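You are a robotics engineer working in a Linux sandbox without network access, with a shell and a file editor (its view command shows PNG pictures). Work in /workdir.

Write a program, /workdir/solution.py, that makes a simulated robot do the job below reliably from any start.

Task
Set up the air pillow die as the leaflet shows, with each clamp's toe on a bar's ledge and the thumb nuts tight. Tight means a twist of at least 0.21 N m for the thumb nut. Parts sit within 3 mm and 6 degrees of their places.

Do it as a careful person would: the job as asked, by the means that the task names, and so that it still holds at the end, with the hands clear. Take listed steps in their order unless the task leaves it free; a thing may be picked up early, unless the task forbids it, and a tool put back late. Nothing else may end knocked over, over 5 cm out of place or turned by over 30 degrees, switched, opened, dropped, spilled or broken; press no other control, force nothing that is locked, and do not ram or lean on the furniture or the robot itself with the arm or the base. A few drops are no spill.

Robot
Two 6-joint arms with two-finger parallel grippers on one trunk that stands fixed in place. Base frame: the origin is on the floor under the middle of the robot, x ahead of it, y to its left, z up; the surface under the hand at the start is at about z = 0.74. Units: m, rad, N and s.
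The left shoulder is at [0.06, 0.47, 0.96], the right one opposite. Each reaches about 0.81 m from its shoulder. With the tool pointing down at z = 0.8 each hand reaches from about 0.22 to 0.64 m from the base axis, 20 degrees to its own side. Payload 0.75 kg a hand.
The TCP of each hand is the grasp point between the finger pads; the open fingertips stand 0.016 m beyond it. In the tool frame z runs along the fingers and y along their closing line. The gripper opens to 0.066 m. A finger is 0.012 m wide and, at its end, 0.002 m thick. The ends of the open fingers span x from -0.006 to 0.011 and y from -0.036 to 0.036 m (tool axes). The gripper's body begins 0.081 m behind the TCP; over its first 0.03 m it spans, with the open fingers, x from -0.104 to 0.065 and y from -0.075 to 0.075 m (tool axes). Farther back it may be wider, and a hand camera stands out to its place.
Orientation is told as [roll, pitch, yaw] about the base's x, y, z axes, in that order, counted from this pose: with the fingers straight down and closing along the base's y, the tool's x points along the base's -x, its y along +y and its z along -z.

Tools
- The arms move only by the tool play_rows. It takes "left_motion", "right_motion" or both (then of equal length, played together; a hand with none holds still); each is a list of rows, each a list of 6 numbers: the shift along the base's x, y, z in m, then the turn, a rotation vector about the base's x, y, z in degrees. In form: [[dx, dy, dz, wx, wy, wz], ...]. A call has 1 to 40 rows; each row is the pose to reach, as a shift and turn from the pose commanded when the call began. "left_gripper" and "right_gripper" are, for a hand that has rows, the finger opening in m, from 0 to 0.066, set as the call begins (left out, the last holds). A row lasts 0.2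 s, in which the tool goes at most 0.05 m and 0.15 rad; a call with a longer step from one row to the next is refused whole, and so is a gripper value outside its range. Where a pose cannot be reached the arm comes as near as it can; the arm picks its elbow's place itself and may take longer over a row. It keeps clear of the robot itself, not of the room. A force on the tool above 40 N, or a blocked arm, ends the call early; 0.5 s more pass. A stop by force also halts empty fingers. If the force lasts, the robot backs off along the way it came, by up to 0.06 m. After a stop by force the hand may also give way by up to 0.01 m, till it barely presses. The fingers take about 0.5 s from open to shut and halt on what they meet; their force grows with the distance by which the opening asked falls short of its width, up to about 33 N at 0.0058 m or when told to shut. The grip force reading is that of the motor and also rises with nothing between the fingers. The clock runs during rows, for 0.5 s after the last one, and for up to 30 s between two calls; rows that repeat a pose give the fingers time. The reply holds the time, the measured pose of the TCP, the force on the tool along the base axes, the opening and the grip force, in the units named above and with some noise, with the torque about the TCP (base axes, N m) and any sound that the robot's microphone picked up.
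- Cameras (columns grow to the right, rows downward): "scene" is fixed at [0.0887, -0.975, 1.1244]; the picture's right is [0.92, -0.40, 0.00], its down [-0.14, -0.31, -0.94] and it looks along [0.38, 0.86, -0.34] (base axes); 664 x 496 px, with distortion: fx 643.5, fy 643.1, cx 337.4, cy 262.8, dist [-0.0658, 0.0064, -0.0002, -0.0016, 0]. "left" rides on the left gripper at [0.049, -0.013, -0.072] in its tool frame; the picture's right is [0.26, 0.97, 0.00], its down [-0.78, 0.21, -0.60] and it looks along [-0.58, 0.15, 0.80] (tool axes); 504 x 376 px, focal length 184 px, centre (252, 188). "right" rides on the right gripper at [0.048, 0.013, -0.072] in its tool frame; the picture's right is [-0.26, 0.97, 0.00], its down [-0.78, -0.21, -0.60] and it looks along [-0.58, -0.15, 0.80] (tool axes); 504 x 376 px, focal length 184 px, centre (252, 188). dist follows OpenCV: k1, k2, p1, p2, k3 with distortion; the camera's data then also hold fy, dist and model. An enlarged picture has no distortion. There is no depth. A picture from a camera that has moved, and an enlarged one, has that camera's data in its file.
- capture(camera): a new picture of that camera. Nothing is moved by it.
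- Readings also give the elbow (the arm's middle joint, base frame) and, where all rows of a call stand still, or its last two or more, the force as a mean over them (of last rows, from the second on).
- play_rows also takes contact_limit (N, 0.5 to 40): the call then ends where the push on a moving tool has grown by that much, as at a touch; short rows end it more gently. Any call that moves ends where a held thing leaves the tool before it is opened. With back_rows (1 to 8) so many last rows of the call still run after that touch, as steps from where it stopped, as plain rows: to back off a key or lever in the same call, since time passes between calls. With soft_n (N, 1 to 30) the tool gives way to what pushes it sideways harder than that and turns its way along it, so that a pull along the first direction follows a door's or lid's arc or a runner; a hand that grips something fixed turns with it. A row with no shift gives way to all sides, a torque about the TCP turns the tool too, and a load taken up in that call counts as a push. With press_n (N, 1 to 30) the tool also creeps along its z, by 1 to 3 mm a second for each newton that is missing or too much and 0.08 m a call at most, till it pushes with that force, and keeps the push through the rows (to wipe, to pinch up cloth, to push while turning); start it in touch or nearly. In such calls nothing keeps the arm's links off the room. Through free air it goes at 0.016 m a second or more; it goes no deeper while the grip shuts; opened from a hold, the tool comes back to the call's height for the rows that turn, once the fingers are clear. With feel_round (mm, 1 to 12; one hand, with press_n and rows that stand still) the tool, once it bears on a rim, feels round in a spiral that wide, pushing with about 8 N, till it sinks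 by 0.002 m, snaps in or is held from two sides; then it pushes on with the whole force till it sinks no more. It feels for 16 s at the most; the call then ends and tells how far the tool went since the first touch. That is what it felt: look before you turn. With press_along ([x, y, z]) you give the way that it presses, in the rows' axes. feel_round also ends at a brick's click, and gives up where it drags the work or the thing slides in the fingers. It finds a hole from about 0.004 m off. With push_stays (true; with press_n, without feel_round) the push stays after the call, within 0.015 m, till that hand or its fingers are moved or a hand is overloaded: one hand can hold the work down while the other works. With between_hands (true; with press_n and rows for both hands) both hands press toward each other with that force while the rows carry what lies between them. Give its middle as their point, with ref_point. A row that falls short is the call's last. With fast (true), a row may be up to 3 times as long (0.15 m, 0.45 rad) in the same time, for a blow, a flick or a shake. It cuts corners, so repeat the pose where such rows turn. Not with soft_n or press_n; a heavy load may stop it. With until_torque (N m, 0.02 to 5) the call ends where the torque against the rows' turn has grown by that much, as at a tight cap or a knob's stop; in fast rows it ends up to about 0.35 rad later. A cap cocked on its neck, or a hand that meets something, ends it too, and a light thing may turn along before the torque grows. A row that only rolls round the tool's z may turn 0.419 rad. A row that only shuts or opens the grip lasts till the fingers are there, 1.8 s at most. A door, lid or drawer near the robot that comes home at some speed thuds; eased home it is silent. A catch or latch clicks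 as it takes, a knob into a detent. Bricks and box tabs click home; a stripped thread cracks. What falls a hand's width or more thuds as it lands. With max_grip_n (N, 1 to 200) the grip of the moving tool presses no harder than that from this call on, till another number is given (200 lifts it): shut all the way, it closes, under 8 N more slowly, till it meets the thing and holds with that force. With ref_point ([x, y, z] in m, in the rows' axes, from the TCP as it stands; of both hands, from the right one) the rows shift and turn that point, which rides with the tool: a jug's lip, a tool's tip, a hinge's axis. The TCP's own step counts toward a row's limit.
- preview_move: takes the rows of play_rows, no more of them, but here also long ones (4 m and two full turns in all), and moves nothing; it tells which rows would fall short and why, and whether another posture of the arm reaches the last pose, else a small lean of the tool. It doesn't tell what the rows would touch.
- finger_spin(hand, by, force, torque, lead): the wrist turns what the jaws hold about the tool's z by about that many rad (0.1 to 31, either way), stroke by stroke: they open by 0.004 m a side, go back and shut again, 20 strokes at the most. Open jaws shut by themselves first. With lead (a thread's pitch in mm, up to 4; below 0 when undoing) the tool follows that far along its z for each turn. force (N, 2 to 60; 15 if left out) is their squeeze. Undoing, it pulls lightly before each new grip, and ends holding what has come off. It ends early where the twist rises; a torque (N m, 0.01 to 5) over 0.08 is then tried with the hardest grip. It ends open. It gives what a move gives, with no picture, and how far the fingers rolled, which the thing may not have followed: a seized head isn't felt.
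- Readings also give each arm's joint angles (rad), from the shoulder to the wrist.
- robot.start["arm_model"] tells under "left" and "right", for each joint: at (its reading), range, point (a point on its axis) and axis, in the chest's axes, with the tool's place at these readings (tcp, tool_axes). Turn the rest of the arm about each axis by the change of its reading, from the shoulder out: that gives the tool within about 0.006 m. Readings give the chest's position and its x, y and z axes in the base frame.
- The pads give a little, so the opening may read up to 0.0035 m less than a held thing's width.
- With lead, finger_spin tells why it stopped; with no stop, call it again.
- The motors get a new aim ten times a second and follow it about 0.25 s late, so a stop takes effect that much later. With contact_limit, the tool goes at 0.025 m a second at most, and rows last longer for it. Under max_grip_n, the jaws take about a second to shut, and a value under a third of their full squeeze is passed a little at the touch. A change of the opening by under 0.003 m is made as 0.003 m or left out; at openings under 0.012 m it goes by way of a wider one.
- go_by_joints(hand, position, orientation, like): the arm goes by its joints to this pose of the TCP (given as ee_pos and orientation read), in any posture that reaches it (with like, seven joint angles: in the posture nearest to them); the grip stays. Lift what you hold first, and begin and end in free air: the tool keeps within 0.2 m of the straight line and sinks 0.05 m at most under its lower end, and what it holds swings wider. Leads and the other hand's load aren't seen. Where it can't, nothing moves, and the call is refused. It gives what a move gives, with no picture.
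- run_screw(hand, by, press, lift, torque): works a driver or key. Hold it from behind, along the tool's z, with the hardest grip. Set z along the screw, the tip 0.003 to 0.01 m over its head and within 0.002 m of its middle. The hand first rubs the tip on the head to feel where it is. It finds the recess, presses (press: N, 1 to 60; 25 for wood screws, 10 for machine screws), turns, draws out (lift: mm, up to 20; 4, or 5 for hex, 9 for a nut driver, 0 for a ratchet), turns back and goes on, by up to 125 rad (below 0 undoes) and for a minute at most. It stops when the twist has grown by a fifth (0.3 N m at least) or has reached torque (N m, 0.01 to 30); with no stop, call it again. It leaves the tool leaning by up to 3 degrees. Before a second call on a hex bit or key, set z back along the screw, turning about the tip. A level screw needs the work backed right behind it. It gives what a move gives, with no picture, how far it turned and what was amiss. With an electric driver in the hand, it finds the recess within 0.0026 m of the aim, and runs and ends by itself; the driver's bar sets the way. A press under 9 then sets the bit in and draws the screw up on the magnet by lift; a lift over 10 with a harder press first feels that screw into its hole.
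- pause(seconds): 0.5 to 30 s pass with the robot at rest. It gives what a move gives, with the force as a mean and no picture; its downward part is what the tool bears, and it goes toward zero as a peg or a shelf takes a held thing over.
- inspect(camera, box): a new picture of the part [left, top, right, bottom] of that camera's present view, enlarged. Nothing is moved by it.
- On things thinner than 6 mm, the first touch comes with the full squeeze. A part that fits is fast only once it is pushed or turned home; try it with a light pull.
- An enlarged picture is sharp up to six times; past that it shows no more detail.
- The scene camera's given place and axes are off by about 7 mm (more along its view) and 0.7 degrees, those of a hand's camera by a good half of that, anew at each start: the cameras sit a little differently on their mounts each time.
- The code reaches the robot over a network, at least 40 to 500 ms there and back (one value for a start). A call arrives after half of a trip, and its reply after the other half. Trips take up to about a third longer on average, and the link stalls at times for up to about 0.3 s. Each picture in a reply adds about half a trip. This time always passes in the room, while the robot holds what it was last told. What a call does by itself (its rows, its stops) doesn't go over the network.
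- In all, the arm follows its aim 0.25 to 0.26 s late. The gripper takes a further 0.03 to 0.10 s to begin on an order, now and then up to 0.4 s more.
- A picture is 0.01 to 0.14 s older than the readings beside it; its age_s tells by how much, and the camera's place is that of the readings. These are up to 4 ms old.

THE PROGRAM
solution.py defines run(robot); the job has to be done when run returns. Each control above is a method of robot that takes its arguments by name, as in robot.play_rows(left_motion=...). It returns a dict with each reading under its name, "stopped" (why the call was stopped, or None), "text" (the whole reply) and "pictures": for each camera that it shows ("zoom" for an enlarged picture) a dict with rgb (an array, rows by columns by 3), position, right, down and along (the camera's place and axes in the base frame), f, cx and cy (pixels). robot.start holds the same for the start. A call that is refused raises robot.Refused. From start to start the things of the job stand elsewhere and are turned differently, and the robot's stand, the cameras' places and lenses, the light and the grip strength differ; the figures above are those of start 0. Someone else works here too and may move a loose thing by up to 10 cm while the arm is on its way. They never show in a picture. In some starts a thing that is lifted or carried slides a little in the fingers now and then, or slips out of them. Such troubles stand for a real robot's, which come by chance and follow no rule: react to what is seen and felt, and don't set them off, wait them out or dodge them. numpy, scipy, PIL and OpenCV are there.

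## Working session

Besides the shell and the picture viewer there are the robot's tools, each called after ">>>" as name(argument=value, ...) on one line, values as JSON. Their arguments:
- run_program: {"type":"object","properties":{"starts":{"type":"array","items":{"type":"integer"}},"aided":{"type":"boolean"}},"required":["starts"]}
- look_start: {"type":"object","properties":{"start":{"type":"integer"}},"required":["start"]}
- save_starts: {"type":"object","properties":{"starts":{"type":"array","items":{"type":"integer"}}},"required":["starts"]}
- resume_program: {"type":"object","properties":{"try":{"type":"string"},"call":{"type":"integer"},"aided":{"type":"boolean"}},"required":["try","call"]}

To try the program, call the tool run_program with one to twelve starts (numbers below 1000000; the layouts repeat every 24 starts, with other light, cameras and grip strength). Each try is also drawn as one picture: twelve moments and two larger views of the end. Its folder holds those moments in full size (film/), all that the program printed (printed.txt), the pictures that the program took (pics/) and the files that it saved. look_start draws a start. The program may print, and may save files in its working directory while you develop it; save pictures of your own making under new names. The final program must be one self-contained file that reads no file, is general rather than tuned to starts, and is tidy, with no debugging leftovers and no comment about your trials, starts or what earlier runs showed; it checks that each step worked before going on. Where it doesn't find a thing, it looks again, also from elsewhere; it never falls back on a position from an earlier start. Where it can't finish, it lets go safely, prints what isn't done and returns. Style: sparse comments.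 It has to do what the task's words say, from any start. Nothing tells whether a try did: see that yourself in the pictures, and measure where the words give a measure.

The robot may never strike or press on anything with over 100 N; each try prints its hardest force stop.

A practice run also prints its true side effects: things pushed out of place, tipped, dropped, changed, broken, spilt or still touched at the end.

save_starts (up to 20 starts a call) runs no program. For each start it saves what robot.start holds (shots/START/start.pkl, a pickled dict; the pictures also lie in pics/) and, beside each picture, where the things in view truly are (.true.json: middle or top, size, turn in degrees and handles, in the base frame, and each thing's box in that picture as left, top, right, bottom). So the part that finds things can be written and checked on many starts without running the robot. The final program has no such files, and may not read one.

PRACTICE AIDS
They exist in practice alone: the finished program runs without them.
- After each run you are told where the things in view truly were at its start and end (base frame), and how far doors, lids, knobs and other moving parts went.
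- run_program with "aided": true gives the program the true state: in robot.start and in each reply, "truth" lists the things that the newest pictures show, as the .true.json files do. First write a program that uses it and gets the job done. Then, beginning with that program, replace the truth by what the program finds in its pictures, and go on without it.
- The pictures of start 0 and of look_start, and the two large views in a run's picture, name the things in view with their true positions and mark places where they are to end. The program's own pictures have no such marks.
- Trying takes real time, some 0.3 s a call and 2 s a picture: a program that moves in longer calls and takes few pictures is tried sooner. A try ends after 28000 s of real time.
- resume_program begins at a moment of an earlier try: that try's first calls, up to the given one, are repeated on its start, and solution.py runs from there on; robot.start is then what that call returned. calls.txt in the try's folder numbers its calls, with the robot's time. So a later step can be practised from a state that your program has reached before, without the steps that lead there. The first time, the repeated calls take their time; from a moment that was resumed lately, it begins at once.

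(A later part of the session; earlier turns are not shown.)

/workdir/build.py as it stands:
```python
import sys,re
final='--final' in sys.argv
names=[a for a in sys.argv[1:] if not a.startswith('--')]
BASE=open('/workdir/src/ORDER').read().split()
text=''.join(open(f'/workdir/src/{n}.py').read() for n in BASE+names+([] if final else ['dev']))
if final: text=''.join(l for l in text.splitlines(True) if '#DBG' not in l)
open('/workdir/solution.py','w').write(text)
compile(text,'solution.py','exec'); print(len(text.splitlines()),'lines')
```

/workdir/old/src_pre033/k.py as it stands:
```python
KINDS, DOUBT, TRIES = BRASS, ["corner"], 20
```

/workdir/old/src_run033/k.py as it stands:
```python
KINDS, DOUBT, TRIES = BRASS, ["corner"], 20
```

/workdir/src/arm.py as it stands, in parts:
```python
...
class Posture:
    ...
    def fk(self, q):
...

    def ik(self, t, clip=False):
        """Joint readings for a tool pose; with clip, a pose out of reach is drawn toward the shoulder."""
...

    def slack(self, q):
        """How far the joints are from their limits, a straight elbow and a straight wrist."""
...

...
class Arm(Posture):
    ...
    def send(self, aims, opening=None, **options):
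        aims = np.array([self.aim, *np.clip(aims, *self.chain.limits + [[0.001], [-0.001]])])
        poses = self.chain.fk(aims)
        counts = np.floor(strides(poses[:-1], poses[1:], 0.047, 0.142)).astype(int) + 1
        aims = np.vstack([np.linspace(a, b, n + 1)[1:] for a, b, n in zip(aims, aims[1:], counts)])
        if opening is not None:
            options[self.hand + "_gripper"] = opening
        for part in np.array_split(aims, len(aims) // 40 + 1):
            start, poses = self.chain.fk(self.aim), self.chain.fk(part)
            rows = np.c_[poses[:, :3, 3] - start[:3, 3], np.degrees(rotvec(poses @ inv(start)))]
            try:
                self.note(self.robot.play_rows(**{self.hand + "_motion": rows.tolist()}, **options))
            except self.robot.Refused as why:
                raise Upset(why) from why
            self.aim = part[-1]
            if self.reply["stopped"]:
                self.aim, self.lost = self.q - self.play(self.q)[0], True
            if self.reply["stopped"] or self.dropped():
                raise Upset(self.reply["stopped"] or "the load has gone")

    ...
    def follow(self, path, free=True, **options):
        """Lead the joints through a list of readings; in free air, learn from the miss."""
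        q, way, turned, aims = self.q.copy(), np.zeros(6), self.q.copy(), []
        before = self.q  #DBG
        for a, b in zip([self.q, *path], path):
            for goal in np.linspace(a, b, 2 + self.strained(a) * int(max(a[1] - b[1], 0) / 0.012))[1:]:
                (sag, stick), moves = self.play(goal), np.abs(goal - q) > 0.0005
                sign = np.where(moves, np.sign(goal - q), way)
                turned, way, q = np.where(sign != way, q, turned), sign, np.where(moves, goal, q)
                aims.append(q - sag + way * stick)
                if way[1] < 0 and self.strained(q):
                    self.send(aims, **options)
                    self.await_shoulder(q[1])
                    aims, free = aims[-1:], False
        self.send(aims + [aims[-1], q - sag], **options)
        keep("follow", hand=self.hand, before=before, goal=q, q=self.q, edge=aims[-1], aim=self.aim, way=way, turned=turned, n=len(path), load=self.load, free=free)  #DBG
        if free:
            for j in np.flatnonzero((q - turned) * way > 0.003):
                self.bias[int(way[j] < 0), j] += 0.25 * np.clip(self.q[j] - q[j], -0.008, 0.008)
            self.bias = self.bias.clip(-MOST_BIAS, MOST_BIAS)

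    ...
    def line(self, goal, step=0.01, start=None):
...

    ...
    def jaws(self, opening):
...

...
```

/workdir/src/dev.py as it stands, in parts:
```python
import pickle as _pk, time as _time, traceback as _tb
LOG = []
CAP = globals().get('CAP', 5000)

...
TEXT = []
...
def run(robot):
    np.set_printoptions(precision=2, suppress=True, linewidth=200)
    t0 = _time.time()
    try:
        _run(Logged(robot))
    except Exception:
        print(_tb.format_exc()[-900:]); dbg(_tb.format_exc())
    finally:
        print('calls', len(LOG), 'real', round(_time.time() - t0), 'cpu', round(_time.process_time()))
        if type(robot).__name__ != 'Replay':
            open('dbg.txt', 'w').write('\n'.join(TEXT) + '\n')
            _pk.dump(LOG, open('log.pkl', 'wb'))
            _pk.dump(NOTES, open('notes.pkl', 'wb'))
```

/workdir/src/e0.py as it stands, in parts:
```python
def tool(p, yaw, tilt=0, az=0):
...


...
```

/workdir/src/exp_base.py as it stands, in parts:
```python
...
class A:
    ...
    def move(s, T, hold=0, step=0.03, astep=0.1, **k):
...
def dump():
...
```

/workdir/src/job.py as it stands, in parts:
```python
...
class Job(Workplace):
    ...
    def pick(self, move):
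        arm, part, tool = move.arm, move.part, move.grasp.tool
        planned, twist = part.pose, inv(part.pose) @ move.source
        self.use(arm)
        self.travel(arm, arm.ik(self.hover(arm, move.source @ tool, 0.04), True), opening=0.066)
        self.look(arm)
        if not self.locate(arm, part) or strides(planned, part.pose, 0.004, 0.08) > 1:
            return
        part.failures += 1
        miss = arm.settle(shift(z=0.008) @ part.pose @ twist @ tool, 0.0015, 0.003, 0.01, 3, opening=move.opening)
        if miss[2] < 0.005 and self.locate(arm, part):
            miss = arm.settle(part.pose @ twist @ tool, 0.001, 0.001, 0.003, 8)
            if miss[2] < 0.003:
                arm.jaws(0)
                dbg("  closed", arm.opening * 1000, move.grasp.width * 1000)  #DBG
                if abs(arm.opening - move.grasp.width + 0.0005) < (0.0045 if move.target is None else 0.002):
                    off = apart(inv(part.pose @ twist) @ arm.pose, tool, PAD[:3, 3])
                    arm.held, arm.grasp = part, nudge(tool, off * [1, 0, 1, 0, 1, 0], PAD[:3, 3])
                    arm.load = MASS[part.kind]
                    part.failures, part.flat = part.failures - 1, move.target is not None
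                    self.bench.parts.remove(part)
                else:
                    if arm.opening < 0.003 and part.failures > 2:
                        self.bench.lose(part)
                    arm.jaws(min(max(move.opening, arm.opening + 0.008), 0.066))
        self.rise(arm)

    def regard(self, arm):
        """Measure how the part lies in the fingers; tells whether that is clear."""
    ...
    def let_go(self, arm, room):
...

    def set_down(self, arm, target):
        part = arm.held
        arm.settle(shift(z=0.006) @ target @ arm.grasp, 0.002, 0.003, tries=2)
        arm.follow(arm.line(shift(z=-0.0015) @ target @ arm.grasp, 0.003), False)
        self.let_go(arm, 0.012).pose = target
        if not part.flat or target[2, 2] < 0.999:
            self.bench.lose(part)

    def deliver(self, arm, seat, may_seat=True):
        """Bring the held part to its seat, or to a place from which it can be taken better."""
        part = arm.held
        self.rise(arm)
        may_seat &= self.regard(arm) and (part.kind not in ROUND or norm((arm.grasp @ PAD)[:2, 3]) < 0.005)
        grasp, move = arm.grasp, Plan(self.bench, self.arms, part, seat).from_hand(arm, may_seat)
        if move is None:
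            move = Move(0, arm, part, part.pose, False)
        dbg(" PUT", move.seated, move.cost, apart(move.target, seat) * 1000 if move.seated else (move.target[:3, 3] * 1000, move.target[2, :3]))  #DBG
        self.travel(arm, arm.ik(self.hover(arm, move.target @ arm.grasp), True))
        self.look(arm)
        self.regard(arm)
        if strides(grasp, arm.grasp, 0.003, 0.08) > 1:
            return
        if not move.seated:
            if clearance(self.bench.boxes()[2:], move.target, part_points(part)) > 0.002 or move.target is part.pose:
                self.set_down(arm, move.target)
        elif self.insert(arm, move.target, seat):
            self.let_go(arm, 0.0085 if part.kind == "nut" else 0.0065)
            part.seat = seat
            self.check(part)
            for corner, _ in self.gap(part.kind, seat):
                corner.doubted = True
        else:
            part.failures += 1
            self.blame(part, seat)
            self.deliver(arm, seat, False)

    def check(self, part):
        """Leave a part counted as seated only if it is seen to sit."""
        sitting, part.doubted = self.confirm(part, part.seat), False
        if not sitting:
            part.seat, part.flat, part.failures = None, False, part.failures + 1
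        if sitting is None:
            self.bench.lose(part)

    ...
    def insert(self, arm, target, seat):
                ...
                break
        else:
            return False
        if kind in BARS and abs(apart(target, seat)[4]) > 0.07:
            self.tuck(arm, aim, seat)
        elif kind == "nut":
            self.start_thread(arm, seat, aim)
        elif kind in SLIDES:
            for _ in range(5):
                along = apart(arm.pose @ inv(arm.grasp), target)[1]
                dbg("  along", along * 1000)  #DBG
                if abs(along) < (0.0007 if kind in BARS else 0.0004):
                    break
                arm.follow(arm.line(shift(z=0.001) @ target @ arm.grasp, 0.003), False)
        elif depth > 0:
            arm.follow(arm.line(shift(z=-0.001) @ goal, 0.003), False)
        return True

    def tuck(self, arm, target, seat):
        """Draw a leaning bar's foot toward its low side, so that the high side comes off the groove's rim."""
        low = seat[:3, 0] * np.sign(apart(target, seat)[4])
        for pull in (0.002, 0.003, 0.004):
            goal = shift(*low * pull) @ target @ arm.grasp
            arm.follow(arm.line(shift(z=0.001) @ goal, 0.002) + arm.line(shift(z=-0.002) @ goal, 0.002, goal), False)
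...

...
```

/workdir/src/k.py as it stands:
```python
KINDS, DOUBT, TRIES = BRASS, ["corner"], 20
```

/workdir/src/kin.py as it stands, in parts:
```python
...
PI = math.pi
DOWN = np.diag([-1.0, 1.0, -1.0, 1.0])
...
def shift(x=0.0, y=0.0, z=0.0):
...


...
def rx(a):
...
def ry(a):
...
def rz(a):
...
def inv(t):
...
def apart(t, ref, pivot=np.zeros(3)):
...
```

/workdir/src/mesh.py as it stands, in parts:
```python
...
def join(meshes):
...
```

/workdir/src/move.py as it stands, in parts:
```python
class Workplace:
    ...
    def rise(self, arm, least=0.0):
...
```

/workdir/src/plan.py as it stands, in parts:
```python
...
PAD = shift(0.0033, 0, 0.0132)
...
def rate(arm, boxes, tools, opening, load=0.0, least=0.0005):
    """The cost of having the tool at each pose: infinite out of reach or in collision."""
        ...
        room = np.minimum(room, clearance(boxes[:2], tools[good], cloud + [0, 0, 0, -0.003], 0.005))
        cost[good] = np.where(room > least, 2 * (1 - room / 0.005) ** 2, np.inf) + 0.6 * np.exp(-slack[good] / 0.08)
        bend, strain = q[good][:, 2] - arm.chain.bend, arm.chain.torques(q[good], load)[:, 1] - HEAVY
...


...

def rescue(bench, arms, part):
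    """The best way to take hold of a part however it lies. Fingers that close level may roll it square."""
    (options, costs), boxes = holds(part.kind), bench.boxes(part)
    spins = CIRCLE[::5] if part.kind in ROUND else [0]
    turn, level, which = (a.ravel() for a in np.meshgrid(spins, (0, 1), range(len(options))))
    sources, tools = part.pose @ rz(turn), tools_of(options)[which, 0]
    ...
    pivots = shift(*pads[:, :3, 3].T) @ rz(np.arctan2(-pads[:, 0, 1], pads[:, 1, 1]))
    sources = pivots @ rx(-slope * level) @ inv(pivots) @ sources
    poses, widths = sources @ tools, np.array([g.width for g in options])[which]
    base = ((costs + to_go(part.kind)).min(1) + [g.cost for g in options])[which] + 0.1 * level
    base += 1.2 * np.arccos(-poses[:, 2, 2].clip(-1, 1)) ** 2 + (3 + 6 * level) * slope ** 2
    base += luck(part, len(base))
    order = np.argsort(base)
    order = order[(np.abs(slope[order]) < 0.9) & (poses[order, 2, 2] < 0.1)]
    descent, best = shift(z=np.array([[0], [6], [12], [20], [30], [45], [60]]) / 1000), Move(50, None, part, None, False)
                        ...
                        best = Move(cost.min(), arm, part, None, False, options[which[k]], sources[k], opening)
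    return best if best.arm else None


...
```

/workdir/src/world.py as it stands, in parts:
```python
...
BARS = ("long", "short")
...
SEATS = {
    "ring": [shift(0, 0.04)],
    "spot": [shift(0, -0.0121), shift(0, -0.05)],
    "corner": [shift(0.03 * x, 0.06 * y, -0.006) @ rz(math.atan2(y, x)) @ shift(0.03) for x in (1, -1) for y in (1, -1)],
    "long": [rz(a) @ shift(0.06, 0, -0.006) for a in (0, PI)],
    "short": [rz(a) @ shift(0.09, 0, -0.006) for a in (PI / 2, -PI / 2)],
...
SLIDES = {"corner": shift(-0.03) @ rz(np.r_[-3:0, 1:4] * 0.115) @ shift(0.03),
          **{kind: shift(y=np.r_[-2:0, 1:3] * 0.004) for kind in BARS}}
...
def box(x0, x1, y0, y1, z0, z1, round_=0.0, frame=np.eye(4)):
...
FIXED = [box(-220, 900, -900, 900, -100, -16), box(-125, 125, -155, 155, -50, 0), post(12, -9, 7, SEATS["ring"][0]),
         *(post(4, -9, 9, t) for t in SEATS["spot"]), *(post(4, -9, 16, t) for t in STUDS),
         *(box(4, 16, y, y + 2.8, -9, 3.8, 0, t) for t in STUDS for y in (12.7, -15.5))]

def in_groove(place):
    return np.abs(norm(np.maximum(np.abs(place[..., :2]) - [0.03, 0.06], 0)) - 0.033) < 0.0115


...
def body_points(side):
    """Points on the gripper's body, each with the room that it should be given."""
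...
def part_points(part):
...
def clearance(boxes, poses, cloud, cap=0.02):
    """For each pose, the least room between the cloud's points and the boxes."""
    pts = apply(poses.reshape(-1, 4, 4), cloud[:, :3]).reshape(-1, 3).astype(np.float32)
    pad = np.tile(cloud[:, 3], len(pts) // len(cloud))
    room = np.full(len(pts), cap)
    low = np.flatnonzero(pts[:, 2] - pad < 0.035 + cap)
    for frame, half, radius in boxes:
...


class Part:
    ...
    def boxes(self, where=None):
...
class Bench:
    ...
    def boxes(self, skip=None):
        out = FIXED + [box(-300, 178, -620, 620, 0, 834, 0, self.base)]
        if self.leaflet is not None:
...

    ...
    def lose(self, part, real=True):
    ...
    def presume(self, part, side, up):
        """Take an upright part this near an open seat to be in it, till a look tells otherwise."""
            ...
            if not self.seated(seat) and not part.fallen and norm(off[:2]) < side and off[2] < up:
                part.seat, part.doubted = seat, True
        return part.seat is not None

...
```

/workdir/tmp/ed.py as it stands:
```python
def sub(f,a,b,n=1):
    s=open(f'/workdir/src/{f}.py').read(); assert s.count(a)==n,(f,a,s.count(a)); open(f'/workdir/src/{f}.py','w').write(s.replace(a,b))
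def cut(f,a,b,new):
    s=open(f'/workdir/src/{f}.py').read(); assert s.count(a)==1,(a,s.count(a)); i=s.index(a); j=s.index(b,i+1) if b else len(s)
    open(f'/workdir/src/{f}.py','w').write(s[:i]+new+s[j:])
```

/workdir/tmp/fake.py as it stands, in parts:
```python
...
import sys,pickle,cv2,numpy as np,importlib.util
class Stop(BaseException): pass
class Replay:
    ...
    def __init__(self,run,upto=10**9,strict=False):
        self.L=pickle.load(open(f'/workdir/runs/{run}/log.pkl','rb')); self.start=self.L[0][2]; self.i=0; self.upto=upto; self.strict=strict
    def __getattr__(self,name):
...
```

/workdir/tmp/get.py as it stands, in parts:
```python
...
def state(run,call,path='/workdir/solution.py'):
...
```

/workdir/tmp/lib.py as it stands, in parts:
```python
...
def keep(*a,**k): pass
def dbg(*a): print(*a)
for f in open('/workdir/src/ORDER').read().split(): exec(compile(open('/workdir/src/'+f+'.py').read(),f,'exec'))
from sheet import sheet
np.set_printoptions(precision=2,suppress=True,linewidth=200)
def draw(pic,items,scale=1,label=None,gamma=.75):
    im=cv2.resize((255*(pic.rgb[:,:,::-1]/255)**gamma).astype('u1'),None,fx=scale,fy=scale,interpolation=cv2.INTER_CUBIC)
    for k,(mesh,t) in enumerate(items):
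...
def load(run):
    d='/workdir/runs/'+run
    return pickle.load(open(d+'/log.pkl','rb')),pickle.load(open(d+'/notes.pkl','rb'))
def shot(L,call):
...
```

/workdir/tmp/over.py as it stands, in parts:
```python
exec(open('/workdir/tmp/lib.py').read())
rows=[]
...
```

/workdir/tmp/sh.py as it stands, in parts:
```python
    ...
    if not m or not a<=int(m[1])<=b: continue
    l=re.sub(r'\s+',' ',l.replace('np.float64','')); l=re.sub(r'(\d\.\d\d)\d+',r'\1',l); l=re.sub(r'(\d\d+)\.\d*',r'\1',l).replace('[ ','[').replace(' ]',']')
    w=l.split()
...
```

```bash
cd /workdir && rm -rf old/src_run033b; cp -r src old/src_run033b; cd tmp && cat > ed1.py <<'E'
from ed import *
sub('world','''    """For each pose, the least room between the cloud's points and the boxes."""
''','''    """For each pose, the least room between the cloud's points and the boxes."""
    if poses.size * len(cloud) > 4e6:
        halves = np.array_split(poses.reshape(-1, 4, 4), 2)
        return np.concatenate([clearance(boxes, half, cloud, cap) for half in halves]).reshape(poses.shape[:-2])
''')
sub('world','''        out = FIXED + [box(-300, 178, -620, 620, 0, 834, 0, self.base)]''','''        out = FIXED + [box(*TRUNK, frame=self.base)]''')
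sub('world','''

def in_groove(''','''TRUNK = (-300, 178, -620, 620, 0, 834)


def in_groove(''')
sub('plan','''        cost[good] = np.where(room > least,''','''        # The robot keeps off itself by its own readings.
        room[clearance([box(*TRUNK)], arm.chain.fk(q[good]), body_points(arm.side)) < -0.003] = -1
        cost[good] = np.where(room > least,''')
sub('arm','''            if self.reply["stopped"]:
                self.aim''','''            if self.reply["stopped"] or "out of reach" in self.reply["text"]:
                self.aim''')
sub('arm','''        if free:
            for j in''','''        self.lost |= free and np.abs(self.q - q).max() > 0.035
        if free and not self.lost:
            for j in''')
sub('plan','''def rescue(bench, arms, part):
    """The best way to take hold of a part however it lies. Fingers that close level may roll it square."""''',
'''def rescue(bench, arms, part, leans=(np.nan, 0)):
    """The best way to take hold of a part however it lies. Fingers that close at another slope may roll it square."""''')
sub('plan','''    turn, level, which = (a.ravel() for a in np.meshgrid(spins, (0, 1), range(len(options))))''',
'''    turn, lean, which = (a.ravel() for a in np.meshgrid(spins, leans, range(len(options))))''')
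sub('plan','''    sources = pivots @ rx(-slope * level) @ inv(pivots) @ sources
''','''    roll = np.nan_to_num(lean - slope)
    sources = pivots @ rx(roll) @ inv(pivots) @ sources
''')
sub('plan','''[which] + 0.1 * level
    base += 1.2 * np.arccos(-poses[:, 2, 2].clip(-1, 1)) ** 2 + (3 + 6 * level) * slope ** 2
''','''[which] + 0.1 * np.isfinite(lean)
    base += 1.2 * np.arccos(-poses[:, 2, 2].clip(-1, 1)) ** 2 + 3 * slope ** 2 + 6 * roll ** 2
''')
sub('plan','''    order = order[(np.abs(slope[order]) < 0.9) & (poses[order, 2, 2] < 0.1)]''',
'''    order = order[(np.maximum(np.abs(slope), np.abs(roll))[order] < 0.9) & (poses[order, 2, 2] < 0.1)]''')
sub('plan','''    return best if best.arm else None
''','''    return best if best.arm else rescue(bench, arms, part, (-0.35, -0.2, 0.2, 0.35)) if 0 in leans else None
''')
sub('job','''                    arm.jaws(min(max(move.opening, arm.opening + 0.008), 0.066))
        self.rise(arm)
''','''                    arm.jaws(min(max(move.opening, arm.opening + 0.008), 0.066))
        if not arm.held:
            self.rise(arm)
''')
sub('job','''        part = arm.held
        self.rise(arm)
        may_seat &=''','''        part = arm.held
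        off = np.abs(apart(arm.pose @ inv(arm.grasp), seat))
        if may_seat and part.kind == "corner" and part.failures < 5 and (off < [0.003, 0.009, 0.002, 0.07, 0.07, 0.35]).all():
            self.regard(arm)
            self.shove(arm, seat)
            return self.release(arm, seat)
        self.rise(arm)
        may_seat &=''')
cut('job','''            self.let_go(arm, 0.0085 if part.kind == "nut" else 0.0065)
''','''        else:
            part.failures += 1''','''            self.release(arm, seat)
''')
sub('job','''    def check(self, part):''','''    def release(self, arm, seat):
        """Let go at the seat and see that the part sits; what it may have pushed is to be checked too."""
        part = self.let_go(arm, 0.0085 if arm.held.kind == "nut" else 0.0065)
        part.seat = seat
        self.check(part)
        for other in self.bench.parts if part.kind in SLIDES or part.seat is None else []:
            if other is not part and clearance(other.boxes(), seat, part_points(part)) < 0.006:
                other.doubted = self.bench.presume(other, 0.008, 0.002)

    def check(self, part):''')
cut('job','''            for _ in range(5):
                along =''','''        elif depth > 0:''','''            self.shove(arm, target)
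''')
sub('job','''    def tuck(self''','''    def shove(self, arm, target):
        """Slide the held part along the groove to its place."""
        lead = 0.0
        for k in range(6):
            along = apart(arm.pose @ inv(arm.grasp), target)[1]
            dbg("  along", along * 1000, lead * 1000)  #DBG
            if abs(along) < (0.0007 if arm.held.kind in BARS else 0.0004):
                break
            lead = np.clip(lead - 0.6 * along * (k > 0), -0.003, 0.003)
            arm.follow(arm.line(shift(z=0.001) @ target @ shift(y=lead) @ arm.grasp, 0.003), False)

    def tuck(self''')
# dev: stream to disk
sub('dev','''LOG = []
''','''

class _Log:
    n, f = 0, None

    def append(self, x):
        self.n += 1
        if self.f: _pk.dump(x, self.f); self.f.flush()

    def __len__(self): return self.n


LOG = _Log()
''')
sub('dev','''def dbg(*a):
    TEXT.append(' '.join(['[%d]' % (len(LOG) - 1)] + [str(np.round(x, 2)) if isinstance(x, (np.ndarray, float)) else str(x) for x in a]))
''','''def dbg(*a):
    TEXT.append(' '.join(['[%d]' % (len(LOG) - 1)] + [str(np.round(x, 2)) if isinstance(x, (np.ndarray, float)) else str(x) for x in a]))
    if LOG.f:
        with open('dbg.txt', 'a') as f: f.write(TEXT[-1] + '\\n')
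''')
sub('dev','''    t0 = _time.time()
''','''    t0 = _time.time()
    if type(robot).__name__ != 'Replay': LOG.f = open('log.pkl', 'wb')
''')
sub('dev','''            open('dbg.txt', 'w').write('\\n'.join(TEXT) + '\\n')
            _pk.dump(LOG, open('log.pkl', 'wb'))
''','')
sub('dev',''''cpu', round(_time.process_time()))''',''''cpu', round(_time.process_time()), 'MB', __import__('resource').getrusage(0).ru_maxrss // 1024)''')
E
python ed1.py && python - <<'E'
s=open('/workdir/tmp/lib.py').read()
s=s.replace("""    return pickle.load(open(d+'/log.pkl','rb')),pickle.load(open(d+'/notes.pkl','rb'))""","""    return readlog(d+'/log.pkl'),pickle.load(open(d+'/notes.pkl','rb')) if glob.glob(d+'/notes.pkl') else []""").replace("from sheet import sheet","from sheet import sheet\nfrom fake import readlog")
open('/workdir/tmp/lib.py','w').write(s)
s=open('/workdir/tmp/fake.py').read()
s=s.replace("class Stop(","""def readlog(p):
    f=open(p,'rb'); out=[]
    while True:
        try: x=pickle.load(f)
        except Exception: return out
        if isinstance(x,list): return x
        out.append(x)
class Stop(""").replace("pickle.load(open(f'/workdir/runs/{run}/log.pkl','rb'))","readlog(f'/workdir/runs/{run}/log.pkl')")
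open('/workdir/tmp/fake.py','w').write(s)
E
cd /workdir; python build.py job; cd tmp; (time python snap.py 033_start157 380) 2>&1 | tail -5; cp ../src/state.py st157_380.txt; (time python snap.py 033_start157 416) 2>&1 | tail -5;  cp ../src/state.py st157_416.txt
```

```text
2383 lines
state at 380 [('short', False), ('clamp', False), ('nut', False), ('clamp', False), ('short', False), ('nut', False), ('clamp', False), ('clamp', False), ('nut', False), ('nut', False), ('long', False), ('ring', True), ('spot', True), ('spot', True), ('corner', False), ('corner', True), ('corner', True), ('corner', True), ('long', True)] right

real	0m46.919s
user	0m50.625s
sys	0m0.824s
state at 416 [('short', False), ('clamp', False), ('nut', False), ('clamp', False), ('short', False), ('nut', False), ('clamp', False), ('clamp', False), ('nut', False), ('nut', False), ('long', False), ('ring', True), ('spot', True), ('spot', True), ('corner', True), ('corner', True), ('corner', True), ('long', True), ('corner', True)] left

real	0m47.226s
user	0m51.374s
sys	0m0.939s
```

```bash
cd /workdir && cp tmp/st157_380.txt src/state.py && echo 'KINDS, DOUBT, TRIES = BRASS, [], 5' > src/k.py && python build.py job state e13 k
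```

```text
2406 lines
```

>>> resume_program(try="033_start157", call=380)

```text
start 157: the program ran to its end; ended at 756 s after 71 calls; force stops 0; side effects: none; picture: runs/034_start157/film.png
truly, at the start (base frame, m): corner electrode middle [0.644, 0.427, 0.756], turned 53.0 degrees; corner electrode middle [0.689, 0.213, 0.756], turned 116.0 degrees; corner electrode middle [0.461, 0.45, 0.756], turned -146.0 degrees; corner electrode middle [0.662, 0.349, 0.756], turned -139.0 degrees; long bar electrode middle [0.381, 0.338, 0.756], turned 111.0 degrees; toe clamp middle [0.344, -0.178, 0.745], turned 21.0 degrees; short bar electrode middle [0.576, 0.35, 0.756], turned -143.0 degrees; toe clamp middle [0.5, -0.381, 0.745], turned -23.0 degrees; long bar electrode middle [0.484, 0.269, 0.756], turned -89.0 degrees; toe clamp middle [0.398, -0.364, 0.745], turned 85.0 degrees; short bar electrode middle [0.363, 0.182, 0.756], turned -105.0 degrees; toe clamp middle [0.674, -0.226, 0.745], turned 134.0 degrees; valve ring electrode middle [0.489, -0.223, 0.753], turned -180.0 degrees; spot electrode middle [0.352, -0.119, 0.753], turned 104.0 degrees; spot electrode middle [0.713, -0.34, 0.753], turned 5.0 degrees; thumb nut middle [0.665, -0.314, 0.747], turned -63.0 degrees
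truly, at the end (base frame, m): corner electrode middle [0.571, 0.081, 0.766], turned 0.0 degrees; corner electrode middle [0.469, -0.082, 0.766], turned -179.0 degrees; corner electrode middle [0.572, -0.081, 0.766], turned -90.0 degrees; corner electrode middle [0.47, 0.083, 0.766], turned 86.0 degrees; long bar electrode middle [0.457, 0.001, 0.766], turned 90.0 degrees; toe clamp middle [0.344, -0.178, 0.745], turned 21.0 degrees; short bar electrode middle [0.576, 0.35, 0.756], turned -143.0 degrees; toe clamp middle [0.5, -0.381, 0.745], turned -23.0 degrees; long bar electrode middle [0.583, 0.001, 0.766], turned -90.0 degrees; toe clamp middle [0.398, -0.364, 0.745], turned 85.0 degrees; short bar electrode middle [0.363, 0.182, 0.756], turned -105.0 degrees; toe clamp middle [0.674, -0.226, 0.745], turned 134.0 degrees; valve ring electrode middle [0.52, 0.04, 0.769], turned 136.0 degrees; spot electrode middle [0.52, -0.012, 0.769], turned 146.0 degrees; spot electrode middle [0.52, -0.05, 0.769], turned 22.0 degrees; thumb nut middle [0.665, -0.314, 0.747], turned -63.0 degrees
calls 72 real 95 cpu 7 MB 126
```

```bash
cd /workdir && sed 's/np.float64//g; s/  */ /g' runs/034_start157/dbg.txt | cut -c1-170 | grep -v settle
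```

```text
[0] MOVE corner ('left', True, (2.0), 25, 0.012, 0) [49.31 82.62 10.56] [51.21 81.21 -6. ] 643.0
[4] seen 0.73 251 0.94 [-0.17 0.5 -0.25 1.79 0.64 -0.62]
[6] seen 0.79 227 0.95 [ 0.1 -0.16 -0.36 1.07 -0.67 -0.66]
[8] closed 12.9 12.0
[9] inhand 0.78 0.78 163 [ 0.6 -0.59 0.26 -10.51 8.9 -32.47] [ 0.56 -0.56 0.35 -11.95 8.59 -34.39] 12.9
[9] along 2.11 0.0
[10] along 0.55 0.0
[11] along -0.42 -0.33
[12] along 0.49 -0.08
[13] along -0.15 -0.37
[18] placed 0.72 0.7 230 [ 0.33 -0.25 0.02 1.81 -0.85 -0.15] [ 0.32 -0.23 0.05 1.74 -0.93 -0.48] 0.95
[23] placed 0.88 0.83 282 [-0.12 -0.38 0.05 -3.99 0.9 0.84] [ 0.16 0.57 -0.62 -6.58 -5.07 0.61] 0.84
[23] MOVE long ('left', True, (1.7), 31, 0.012, 0) [-138.61 337.5 0.33] [-60. 0. -6.] 679.0
[26] seen 0.86 382 0.95 [ 0.28 -0.16 0.08 -0.9 3.51 0.15]
[28] seen 0.66 319 0.95 [ 0.62 -0.42 -0.37 0.49 -0.12 -3.41]
[31] closed 11.7 12.0
[33] inhand 0.68 0.68 168 [-0.03 0.79 0.74 10.34 5.5 0.5 ] [ 0.1 0.6 1.68 19.72 12.01 -0.99] 11.7
[33] PUT True 0.49 [0. 0. 0. 0. 0. 0.]
[36] inhand 0.71 0.73 168 [ 0.35 -0.11 0.53 4.88 1.27 -5.58] [ 0.45 -0.25 1.29 12.56 7.83 -7.3 ] 11.7
[45] across -1 [0.38 0.99] 0.65 0.32 [ 1.64 0.54 -0.33]
[46] lower [ 0.43 -1.22 -2.18]
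[47] lower [-0.03 -1.23 -2.49]
[48] lower [-1.01 -1.62 -0.85]
[49] inhand 0.74 0.73 158 [-0.11 -0.06 0.17 1.31 1.67 0.88] [-0.05 -0.09 0.55 5.51 4.74 -0.43] 11.7
[49] dip -1 [ -1.29 57.02 21.28 -0.96 -61.38 21.36] [-0. -0.06 0.18 1.88 1.32 -0.08]
[52] haul 1 1.25 11.62 729.3
[60] down 0 6.0 [ 0.34 -1.74 0.83 -6.57 -1.46 -4.36]
[60] along 1.91 0.0
[62] along -0.95 0.0
[63] along 1.1 0.57
[64] along 1.23 -0.09
[66] along -0.36 -0.83
[71] placed 0.71 0.7 312 [-0.31 -0.98 0.11 -1.83 -1.7 1.69] [-0.23 -0.69 1.34 13.54 4.36 -1.06] 0.92
```

```bash
cd /workdir/tmp && cat > ed2.py <<'E'
from ed import *
cut('job','''        lead = 0.0
        for k in range(6):''','''            dbg("  along"''','''        lead = along = 0.0
        for _ in range(6):
            last, along = along, apart(arm.pose @ inv(arm.grasp), target)[1]
''')
sub('job','''np.clip(lead - 0.6 * along * (k > 0), -0.003, 0.003)''','''np.clip(lead - 0.6 * along, -0.003, 0.003) * (along * last > 0)''')
E
python ed2.py; cd /workdir && cp tmp/st157_416.txt src/state.py && echo 'KINDS, DOUBT, TRIES = BRASS, ["long"], 14' > src/k.py && python build.py job state e13 k
```

```text
2406 lines
```

>>> resume_program(try="033_start157", call=416)

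```text
start 157: the program ran to its end; ended at 840 s after 79 calls; force stops 0; side effects: none; picture: runs/035_start157/film.png
truly, at the start (base frame, m): corner electrode middle [0.644, 0.427, 0.756], turned 53.0 degrees; corner electrode middle [0.689, 0.213, 0.756], turned 116.0 degrees; corner electrode middle [0.461, 0.45, 0.756], turned -146.0 degrees; corner electrode middle [0.662, 0.349, 0.756], turned -139.0 degrees; long bar electrode middle [0.381, 0.338, 0.756], turned 111.0 degrees; toe clamp middle [0.344, -0.178, 0.745], turned 21.0 degrees; short bar electrode middle [0.576, 0.35, 0.756], turned -143.0 degrees; toe clamp middle [0.5, -0.381, 0.745], turned -23.0 degrees; long bar electrode middle [0.484, 0.269, 0.756], turned -89.0 degrees; toe clamp middle [0.398, -0.364, 0.745], turned 85.0 degrees; short bar electrode middle [0.363, 0.182, 0.756], turned -105.0 degrees; toe clamp middle [0.674, -0.226, 0.745], turned 134.0 degrees; valve ring electrode middle [0.489, -0.223, 0.753], turned -180.0 degrees; spot electrode middle [0.352, -0.119, 0.753], turned 104.0 degrees; spot electrode middle [0.713, -0.34, 0.753], turned 5.0 degrees; thumb nut middle [0.665, -0.314, 0.747], turned -63.0 degrees
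truly, at the end (base frame, m): corner electrode middle [0.571, 0.081, 0.766], turned 0.0 degrees; corner electrode middle [0.469, -0.081, 0.766], turned -180.0 degrees; corner electrode middle [0.572, -0.081, 0.766], turned -90.0 degrees; corner electrode middle [0.469, 0.081, 0.766], turned 90.0 degrees; long bar electrode middle [0.381, 0.338, 0.756], turned 111.0 degrees; toe clamp middle [0.344, -0.178, 0.745], turned 21.0 degrees; short bar electrode middle [0.576, 0.35, 0.756], turned -143.0 degrees; toe clamp middle [0.5, -0.381, 0.745], turned -23.0 degrees; long bar electrode middle [0.579, 0.0, 0.763], turned -90.0 degrees; toe clamp middle [0.398, -0.364, 0.745], turned 85.0 degrees; short bar electrode middle [0.363, 0.182, 0.756], turned -105.0 degrees; valve ring electrode middle [0.52, 0.04, 0.769], turned 136.0 degrees; spot electrode middle [0.52, -0.012, 0.769], turned 146.0 degrees; spot electrode middle [0.52, -0.05, 0.769], turned 22.0 degrees; thumb nut middle [0.665, -0.314, 0.747], turned -63.0 degrees; thumb nut middle [0.607, -0.271, 0.747], turned 175.0 degrees
calls 80 real 128 cpu 30 MB 225
```

```bash
cd /workdir && sed 's/np.float64//g; s/  */ /g' runs/035_start157/dbg.txt | cut -c1-190 | grep -v settle | head -30; cat tmp/study.py
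```

```text
[3] identify False [51.16 -3.86 15.83] [-0. -0. 1.] -179.21 1.1
[6] identify False [52.14 -3.89 15.82] [-0. -0. 1.] 179.99 1.21
[7] placed 0.42 0.43 283 [ 1.3 -1.17 -0.12 2.06 -24.41 1.49] [ -1.03 11.09 10.16 -91.76 -7.91 -13.2 ] 1.0
[12] placed 0.22 0.76 227 [-2.89 1.07 -0.67 4.21 41.92 -1.79] [ 2.89 10.19 -9.79 -73.56 202.3 -103.08] 0.94
[12] MOVE long None None [60. 0. -6.] 715.9
[15] identify False [51.94 -2.79 15.81] [0.01 0. 1. ] 0.04 1.22
[18] identify False [51.93 -2.73 15.75] [0.01 0. 1. ] 0.01 1.22
[19] placed 0.38 0.41 371 [ 1.06 -0.89 0.11 -3.83 11.32 -0.63] [ 2.82 0.44 7.24 143.01 210.55 44.69] 1.0
[24] placed 0.2 0.76 206 [ -2.42 0.94 -0.42 2.55 2.35 -48.59] [ 2.97 10.24 -10.74 -70.88 214.51 -103.14] 0.91
[24] MOVE long None None [60. 0. -6.] 739.5
[27] identify False [51.5 11.6 15.81] [0.01 0. 1. ] -0.06 1.27
[30] identify False [51.66 11.24 15.8 ] [0.01 0. 1. ] 0.03 1.29
[31] placed 0.35 0.39 361 [ 0.94 -1.48 -0.08 -0.57 -6.86 -1.24] [ 3.42 0.92 3.33 134.54 200.33 42.23] 1.0
[36] placed 0.22 0.77 224 [-3.2 1.52 -0.7 7.13 38.95 0.58] [ 0.94 8.64 -8.56 -9.5 209.86 -14.93] 0.94
[36] MOVE long None None [60. 0. -6.] 760.3
[39] identify False [51.31 -3.32 15.95] [-0.01 0. 1. ] -0.08 1.2
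[42] identify False [50.89 -2.97 15.94] [-0.01 0. 1. ] -0.07 1.19
[43] placed 0.37 0.46 368 [ 0.96 -0.99 -0.03 -5.11 -7.98 -3.5 ] [ 2.66 16.39 6.7 76.38 192.74 24.63] 1.0
[48] placed 0.21 0.77 226 [-3.4 1.5 -0.7 8. 41.12 0.38] [ 0.5 8.47 -8.35 -1.42 218.38 -5.46] 0.93
[48] MOVE long None None [60. 0. -6.] 782.1
[51] identify False [50.85 -3.02 15.92] [-0.01 0. 1. ] -0.08 1.18
[54] identify False [51.93 -3.37 16.16] [-0. 0. 1.] -179.99 1.22
[55] placed 0.37 0.49 368 [ 1. -0.9 -0.08 -5.5 -7.35 -3.37] [ -0.89 6.93 -5.33 11.54 258.79 4.14] 1.0
[60] placed 0.21 0.76 222 [-3.33 1.78 -0.73 7.64 40.13 2.03] [ 0.35 8.51 -8.46 -3.8 227.01 -6.64] 0.93
[60] MOVE long None None [60. 0. -6.] 803.9
[63] identify False [51.3 -3.35 15.96] [-0.01 0. 1. ] -0.06 1.19
[66] identify False [52.21 -3.71 16.31] [-0. 0. 1.] 179.96 1.2
[67] placed 0.37 0.46 367 [ 1.39 -1.35 -0.03 -7.4 -9.8 -3.45] [ 0.31 5.41 -12.51 11.28 286.04 5.03] 1.0
[72] placed 0.3 0.77 226 [-2.73 1.63 -0.75 12.36 19.22 2.07] [ 0.43 8.46 -8.48 2.26 222.48 2.08] 0.93
[72] MOVE long None None [60. 0. -6.] 826.2
exec(open('/workdir/tmp/lib.py').read())
import os
class R: pass
NAME={'corner electrode':('corner',45,-.0003),'long bar electrode':('long',90,.003),'short bar electrode':('short',90,.003),'toe clamp':('clamp',90,-.01),'valve ring electrode':('ring',0,0),'spot electrode':('spot',0,0),'thumb nut':('nut',0,0)}
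PL=[(.47,-.05),(.42,.1),(.52,0),(.52,-.05),(.42,-.1),(.52,.05),(.52,.1),(.47,-.05),(.47,.05),(.57,.05),(.47,0),(.42,.1),(.52,-.05),(.52,0),(.47,-.1),(.47,0),(.47,.05),(.57,-.05),(.42,-.1),(.42,.05),(.52,0),(.47,-.05),(.52,-.05),(.42,-.1)]
def on_ray(base,leaf): return leaf[0,3],leaf[1,3],TABLE
def world(S):
    r=R(); r.start=pickle.load(open(f'/workdir/shots/{S}/start.pkl','rb'))
    f=f'/workdir/tmp/bench{S}.pkl'
    if not os.path.exists(f):
        w=Workplace(r); pickle.dump((w.bench.base,w.bench.leaflet),open(f,'wb'))
    base,leaf=pickle.load(open(f,'rb'))
    X,Y=PL[S]
    bench=Bench(shift(-X,-Y,TABLE-.74)); bench.leaflet=shift(*on_ray(base,leaf))@rz(heading(leaf))
    arms=[Arm(r,h,bench.base) for h in('left','right')]
    for t in json.load(open(f'/workdir/shots/{S}/pics/000_scene.true.json'))['things']:
        k,a,o=NAME[t['name']]
        bench.parts.append(Part(k,shift(t['centre'][0]-X,t['centre'][1]-Y,TABLE)@rz(math.radians(t['yaw']+a))@shift(-o)))
    rng=np.random.default_rng(S)
    while sum(p.kind=='nut' for p in bench.parts)<4:
        p=Part('nut',shift(rng.uniform(-.18,.2),rng.uniform(-.48,-.2),TABLE))
        if clearance(bench.boxes()[1:],p.pose,part_points(p),.05)>.04 and norm((p.centre-arms[1].shoulder)[:2])<.7: bench.parts.append(p)
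    return bench,arms,X,Y
if __name__=='__main__':
  for S in map(int,sys.argv[1:]):
    bench,arms,X,Y=world(S); relays=0; out=[]; t0=time.time()
    for kind in COUNT:
        for i,seat in enumerate(SEATS[kind]):
            txt=f'{kind}{i}'; worst=0
            for n in range(4):
                loose=[p for p in bench.parts if p.kind==kind and p.seat is None]
                m=choose(bench,arms,loose,seat)
                if m is None:
                    txt+=' NONE'; worst=99; p=min(loose,key=lambda p:min(pick_costs(bench,a,p)[0].min() for a in arms))
                    txt+=' pick %.1f'%min(pick_costs(bench,a,p)[0].min() for a in arms)+str(p.centre*1000)
                    p.pose=p.seat=seat; break
                worst=max(worst,m.cost)
                txt+=' %s%s(%.0f,%.0f|%.1f)'%('' if m.seated else '~',m.arm.hand[0],math.degrees(m.grasp.tilt),m.grasp.along*1000,m.cost)
                tw=math.degrees(wrap(heading(m.source)-heading(m.part.pose)))
                if kind not in ROUND and abs(tw)>1: txt+=' TW%.0f'%tw
                m.part.pose=m.target
                if m.seated:
                    d=apart(m.target,seat)
                    if kind not in ROUND and norm(d)>1e-6: txt+=' rel z%.0f r%s'%(d[2]*1000,np.round(np.degrees(d[3:])))
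                    if kind=='nut':
                        o=[(c[k]+TURNING[k].cost,a.hand[0],math.degrees(TURNING[k].tilt),math.degrees(sp[k])) for a in arms for c,b,sp in [sweeps(a,bench.boxes(m.part),seat,tools_of(TURNING))] for k in range(len(c))]
                        txt+=' turn %.1f %s t%.0f sw%.0f'%min(o); worst=max(worst,min(o)[0])
                    m.part.pose=m.part.seat=seat; break
            if worst>3.2 or 'TW' in txt or 'rel' in txt: out.append(txt)
            relays+=txt.count('~')
    print(S,(round(X,2),round(Y,2)),'%.0fs'%(time.time()-t0),'relays',relays,'; '.join(out),flush=True)
```

```bash
cd /workdir/tmp && cat > ed3.py <<'E'
from ed import *
sub('job','''                part.seat, part.doubted = seat, True
            else:''','''                if part.failures % 2:
                    part.seat, part.doubted = seat, True
                else:
                    bench.lose(part)
            else:''')
E
python ed3.py; cd /workdir && echo 'KINDS, DOUBT, TRIES = BRASS, ["long"], 18' > src/k.py && python build.py job state e13 k
```

```text
2409 lines
```

>>> resume_program(try="033_start157", call=416)

```text
start 157: the program ran to its end; ended at 900 s after 108 calls; force stops 0; side effects: none; picture: runs/036_start157/film.png
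truly, at the start (base frame, m): corner electrode middle [0.644, 0.427, 0.756], turned 53.0 degrees; corner electrode middle [0.689, 0.213, 0.756], turned 116.0 degrees; corner electrode middle [0.461, 0.45, 0.756], turned -146.0 degrees; corner electrode middle [0.662, 0.349, 0.756], turned -139.0 degrees; long bar electrode middle [0.381, 0.338, 0.756], turned 111.0 degrees; toe clamp middle [0.344, -0.178, 0.745], turned 21.0 degrees; short bar electrode middle [0.576, 0.35, 0.756], turned -143.0 degrees; toe clamp middle [0.5, -0.381, 0.745], turned -23.0 degrees; long bar electrode middle [0.484, 0.269, 0.756], turned -89.0 degrees; toe clamp middle [0.398, -0.364, 0.745], turned 85.0 degrees; short bar electrode middle [0.363, 0.182, 0.756], turned -105.0 degrees; toe clamp middle [0.674, -0.226, 0.745], turned 134.0 degrees; valve ring electrode middle [0.489, -0.223, 0.753], turned -180.0 degrees; spot electrode middle [0.352, -0.119, 0.753], turned 104.0 degrees; spot electrode middle [0.713, -0.34, 0.753], turned 5.0 degrees; thumb nut middle [0.665, -0.314, 0.747], turned -63.0 degrees
truly, at the end (base frame, m): corner electrode middle [0.571, 0.081, 0.766], turned 0.0 degrees; corner electrode middle [0.469, -0.081, 0.766], turned -180.0 degrees; corner electrode middle [0.572, -0.081, 0.766], turned -90.0 degrees; corner electrode middle [0.469, 0.081, 0.766], turned 90.0 degrees; long bar electrode middle [0.381, 0.338, 0.756], turned 111.0 degrees; toe clamp middle [0.344, -0.178, 0.745], turned 21.0 degrees; short bar electrode middle [0.576, 0.35, 0.756], turned -143.0 degrees; toe clamp middle [0.5, -0.381, 0.745], turned -23.0 degrees; long bar electrode middle [0.579, 0.0, 0.763], turned -90.0 degrees; toe clamp middle [0.398, -0.364, 0.745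], turned 85.0 degrees; short bar electrode middle [0.363, 0.182, 0.756], turned -105.0 degrees; toe clamp middle [0.674, -0.226, 0.745], turned 134.0 degrees; valve ring electrode middle [0.52, 0.04, 0.769], turned 136.0 degrees; spot electrode middle [0.52, -0.012, 0.769], turned 146.0 degrees; spot electrode middle [0.52, -0.05, 0.769], turned 22.0 degrees; thumb nut middle [0.665, -0.314, 0.747], turned -63.0 degrees
calls 109 real 201 cpu 56 MB 225
```

```bash
cd /workdir && sed 's/np.float64//g; s/  */ /g' runs/036_start157/dbg.txt | cut -c1-170 | grep -v settle | sed -n 10,40p; sed -n 100,148p src/see.py
```

```text
[24] MOVE long None None [60. 0. -6.] 738.9
[27] identify ('long', False) [58.25 0.09 7.33] [-1. -0.06 0.07] 139.46 1.59
[36] sized long False [58.91 -0.52 8.67] [0.94 0. 0.34] 1 0.82 [(155, 0, [0.9, 0.0, 0.3]), (37, 1, [-1.0, 0.0, -0.3]), (31, 1, [-0.9, -0.0, -0.3]), (30, 1, [1.0, -0.0, 0.
[36] search left [69.27 9.95 -1.56] 1 349 []
[36] MOVE long None None [60. 0. -6.] 763.4
[39] identify ('long', False) [57.26 -0.61 13.71] [ 0.89 0.02 -0.46] -177.3 1.57
[48] sized long False [58.42 -0.65 6.83] [0.94 0. 0.34] 1 0.81 [(157, 0, [0.9, 0.0, 0.3]), (42, 1, [-1.0, -0.0, -0.3]), (24, 0, [-0.9, 0.0, -0.5]), (21, 1, [-0.9, -0.0, -
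[48] search left [58.91 -0.52 8.67] 1 353 []
[48] MOVE long None None [60. 0. -6.] 786.3
[51] identify ('long', False) [58.76 -0.27 5.74] [ 0.94 -0.03 0.33] 4.41 1.57
[60] sized long False [58.43 -0.65 7.26] [0.94 0. 0.34] 0 0.82 [(159, 0, [0.9, 0.0, 0.3]), (49, 0, [-1.0, -0.0, 0.3]), (29, 1, [-1.0, -0.0, -0.3]), (23, 0, [-0.9, 0.0, -0
[60] search left [58.42 -0.65 6.83] 1 353 []
[60] MOVE long None None [60. 0. -6.] 809.2
[63] identify ('long', False) [56.35 -1.34 14.77] [-0.98 0.01 0.19] -178.36 1.65
[72] sized long False [58.37 -0.47 7.01] [0.94 0. 0.34] 1 0.81 [(158, 0, [0.9, 0.0, 0.3]), (38, 1, [-1.0, -0.0, -0.3]), (24, 1, [-0.9, -0.0, -0.3]), (15, 0, [-0.8, 0.0, 0
[72] search left [58.43 -0.65 7.26] 1 353 []
[72] MOVE long None None [60. 0. -6.] 831.6
[75] identify ('long', False) [58.35 -0.19 5.2 ] [ 0.94 -0.03 0.33] 4.56 1.58
[84] sized long False [58.44 -0.5 7.1 ] [0.94 0. 0.34] 0 0.81 [(158, 0, [0.9, 0.0, 0.3]), (46, 0, [-1.0, -0.0, 0.3]), (32, 1, [-1.0, -0.0, -0.3]), (21, 1, [-0.9, -0.0, -0
[84] search left [58.37 -0.47 7.01] 1 351 []
[84] MOVE long None None [60. 0. -6.] 854.4
[87] identify ('long', False) [58.2 -0.58 5.46] [ 0.94 -0.03 0.33] 4.25 1.57
[96] sized long False [57.94 -0.58 6.79] [0.94 0. 0.34] 0 0.81 [(158, 0, [0.9, 0.0, 0.3]), (43, 0, [-1.0, 0.0, 0.2]), (38, 1, [-1.0, -0.0, -0.3]), (23, 0, [-0.9, 0.0, 0.5
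[96] search left [58.44 -0.5 7.1 ] 1 353 []
[96] MOVE long None None [60. 0. -6.] 876.8
[99] identify ('long', False) [57.22 -0.95 13.13] [ 0.89 0.03 -0.46] -176.23 1.58
[108] sized long False [58.29 -0.68 7.16] [0.94 0. 0.34] 1 0.8 [(156, 0, [0.9, 0.0, 0.3]), (39, 1, [-1.0, 0.0, -0.3]), (16, 0, [-1.0, 0.0, -0.2]), (15, 1, [-0.9, -0.0, -0
[108] search left [57.94 -0.58 6.79] 1 353 []
[108] MOVE long None None [60. 0. -6.] 899.1
        px = max(reach * self.pic.f / max(apply(t, part.mesh.centre)[2], 0.05), 3)
        cover = spread if np.ndim(spread) == 2 else np.diag(np.square(spread))
        others = self.others(part) + [(MESH["slab"], inv(self.cam) @ shift(z=-0.0012))]
        fit = fit_edges([self.pic], part.mesh, t, axes.T @ cover @ axes, others,
                        reach=[r for r in (px, px / 2, px / 4) if r > 3] + [3], gap=5)
        fit.t = self.cam @ fit.t
        return fit


def closeup(bench, arm, mesh, where):
    uv = arm.frame.project(apply(inv(arm.camera(arm.q)) @ where, mesh.verts))
    return View(bench, arm, zoom_box(arm.frame, np.clip(uv, 0, arm.frame.size)))


def freedom(part, slack=1.0):
    """How far a loose part's pose may be off, along and about the world's axes."""
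    if not part.flat:
        return np.array([0.008, 0.008, 0.008, 0.25, 0.25, 0.25]) * slack
    return [0.01, 0.01, 0.0004, 0.004, 0.004, 0.001 if part.kind in ROUND and abs(part.pose[2, 2]) > 0.99 else 0.2]


def guesses(view, kind, turns, blob, free, count):
    """Those of a part's resting poses whose silhouettes, slid about, cover a blob best."""
    pic, cam, mesh, scale = view.pic, view.cam, MESH[kind], 0.25
    small = [cv2.resize(m.astype(np.float32), None, fx=scale, fy=scale, interpolation=cv2.INTER_AREA) for m in (blob, free)]
    wide = [np.pad(m, 16) for m in small]
    middle = np.argwhere(blob).mean(0)[::-1]
    floor, out = float(view.bench.level(on_level(pic, cam, middle, 0.008))), []

    def placed(turn, uv):
        return shift(*on_level(pic, cam, uv, floor + apply(turn, mesh.centre)[2])[:2], floor) @ turn

    for turn in turns:
        shape = silhouette(pic, mesh, inv(cam) @ placed(turn, middle), scale=scale).astype(np.float32)
        if shape.sum() > 0.3 * small[0].sum():
            inside, outside = (cv2.matchTemplate(m, shape, cv2.TM_CCORR) for m in wide)
            cover = inside / (small[0].sum() + 1.5 * outside)
            v, u = np.unravel_index(cover.argmax(), cover.shape)
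            out.append((cover.max(), kind, placed(turn, middle + (np.array([u, v]) - 16) / scale)))
    return sorted(out, key=lambda g: -g[0])[:count]


def candidates(view, kinds, blob, free):
    """Parts that might make a blob. Those of a mislaid kind may lie any way up, or lean on something."""
    flat, leaning = [], []
    for kind in kinds:
        mislaid = kind in view.bench.mislaid
        for rest in RESTS[kind][:None if mislaid else 1]:
            yaws = np.arange(1 if kind in ROUND and abs(rest[2, 2]) > 0.99 else 30) * PI / 15
```

```bash
cd /workdir && python build.py job >/dev/null; cd tmp && cat > r1.py <<'E'
from get import *
m,w=state('033_start157',416)
globals().update({k:v for k,v in vars(m).items() if k not in('state',)})
b=w.bench
bar=[p for p in b.parts if p.kind=='long' and p.seat is not None][0]
bar.seat=None; bar.flat=False; bar.pose=SEATS['long'][0]@shift(.0125,0,.0043)@ry(-1.225)
print(bar.centre)
boxes=b.boxes(bar)
for lean in (0,.1,.2,.3,.4,.5,.6):
  out=[]
  for along in (0,.03,.045):
   for z in (.004,.007):
    row=''
    for tilt in (0,18,30,36,42,48):
        best='r'
        for flip in (0,PI):
          for s,arm in zip((1,-1),w.arms):
            t=(shift(.0585,s*along,z)@ry(-lean)@rx(-s*math.radians(tilt))@rz(PI/2+flip)@DOWN@inv(PAD))[None]
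            if arm.slack(arm.ik(t))[0]>0:
                c=rate(arm,boxes,t,.048,.38)[0]
                if np.isfinite(c): best='Y'
                elif best!='Y': best='c'
        row+=best
    out.append(row)
  print(lean,out)
print(rescue(b,w.arms,bar))
E
python r1.py
```

```text
[0.06 0.   0.01]
0 ['rrrrrr', 'rrrrrr', 'rrrrrr', 'rrrrrc', 'rrrccc', 'rrrYYc']
0.1 ['rrrrrr', 'rrrrrr', 'rrcccc', 'rrcYYc', 'rrcccc', 'rrYYcc']
0.2 ['rrrccc', 'rrrccc', 'rrcccc', 'rrcccc', 'rccccc', 'rYcccc']
0.3 ['rrcccc', 'rrcccc', 'rccccc', 'rccccc', 'rccccc', 'rccccc']
0.4 ['rccccc', 'rccccc', 'rccccc', 'rccccc', 'rccccc', 'rccccc']
0.5 ['rccccc', 'rccccc', 'rccccc', 'rccccc', 'cccccc', 'cccccc']
0.6 ['rcrrcc', 'rcrrcc', 'ccrrcc', 'ccrrcc', 'ccrrcc', 'ccrrcc']
None
```

```bash
cd /workdir/tmp && cat > ed4.py <<'E'
from ed import *
sub('plan','leans=(np.nan, 0)):','leans=(np.nan, 0), lift=0.0):')
sub('plan','sources = pivots @ rx(roll) @ inv(pivots) @ sources','sources = shift(z=lift) @ pivots @ rx(roll) @ inv(pivots) @ sources')
sub('plan','''    return best if best.arm else rescue(bench, arms, part, (-0.35, -0.2, 0.2, 0.35)) if 0 in leans else None
''','''    if best.arm:
        return best
    return None if lift else rescue(bench, arms, part, (-0.2, -0.1, 0, 0.1, 0.2), 0.003)
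''')
E
python ed4.py; cd ..; python build.py job; cd tmp; cat >> r1.py <<'E'
mv=rescue(b,w.arms,bar); print(mv and (mv.cost,mv.arm.hand,mv.opening,mv.grasp.width,(mv.source@mv.grasp.tool@PAD)*[1,1,1,1000]))
E
python r1.py | tail -6;  cd /workdir && echo 'KINDS, DOUBT, TRIES = BRASS, ["long"], 18' > src/k.py && python build.py job state e13 k
```

```text
2388 lines
0.6 ['rcrrcc', 'rcrrcc', 'ccrrcc', 'ccrrcc', 'ccrrcc', 'ccrrcc']
<sol.Move object at 0x7f0dbf5334d0>
(np.float64(22.372460433365333), 'right', np.float64(0.044), 0.032, array([[  -0.06,    1.  ,    0.08,   57.72],
       [   0.81,   -0.  ,    0.59,  -30.59],
       [   0.58,    0.1 ,   -0.8 ,    7.48],
       [   0.  ,    0.  ,    0.  , 1000.  ]]))
2411 lines
```

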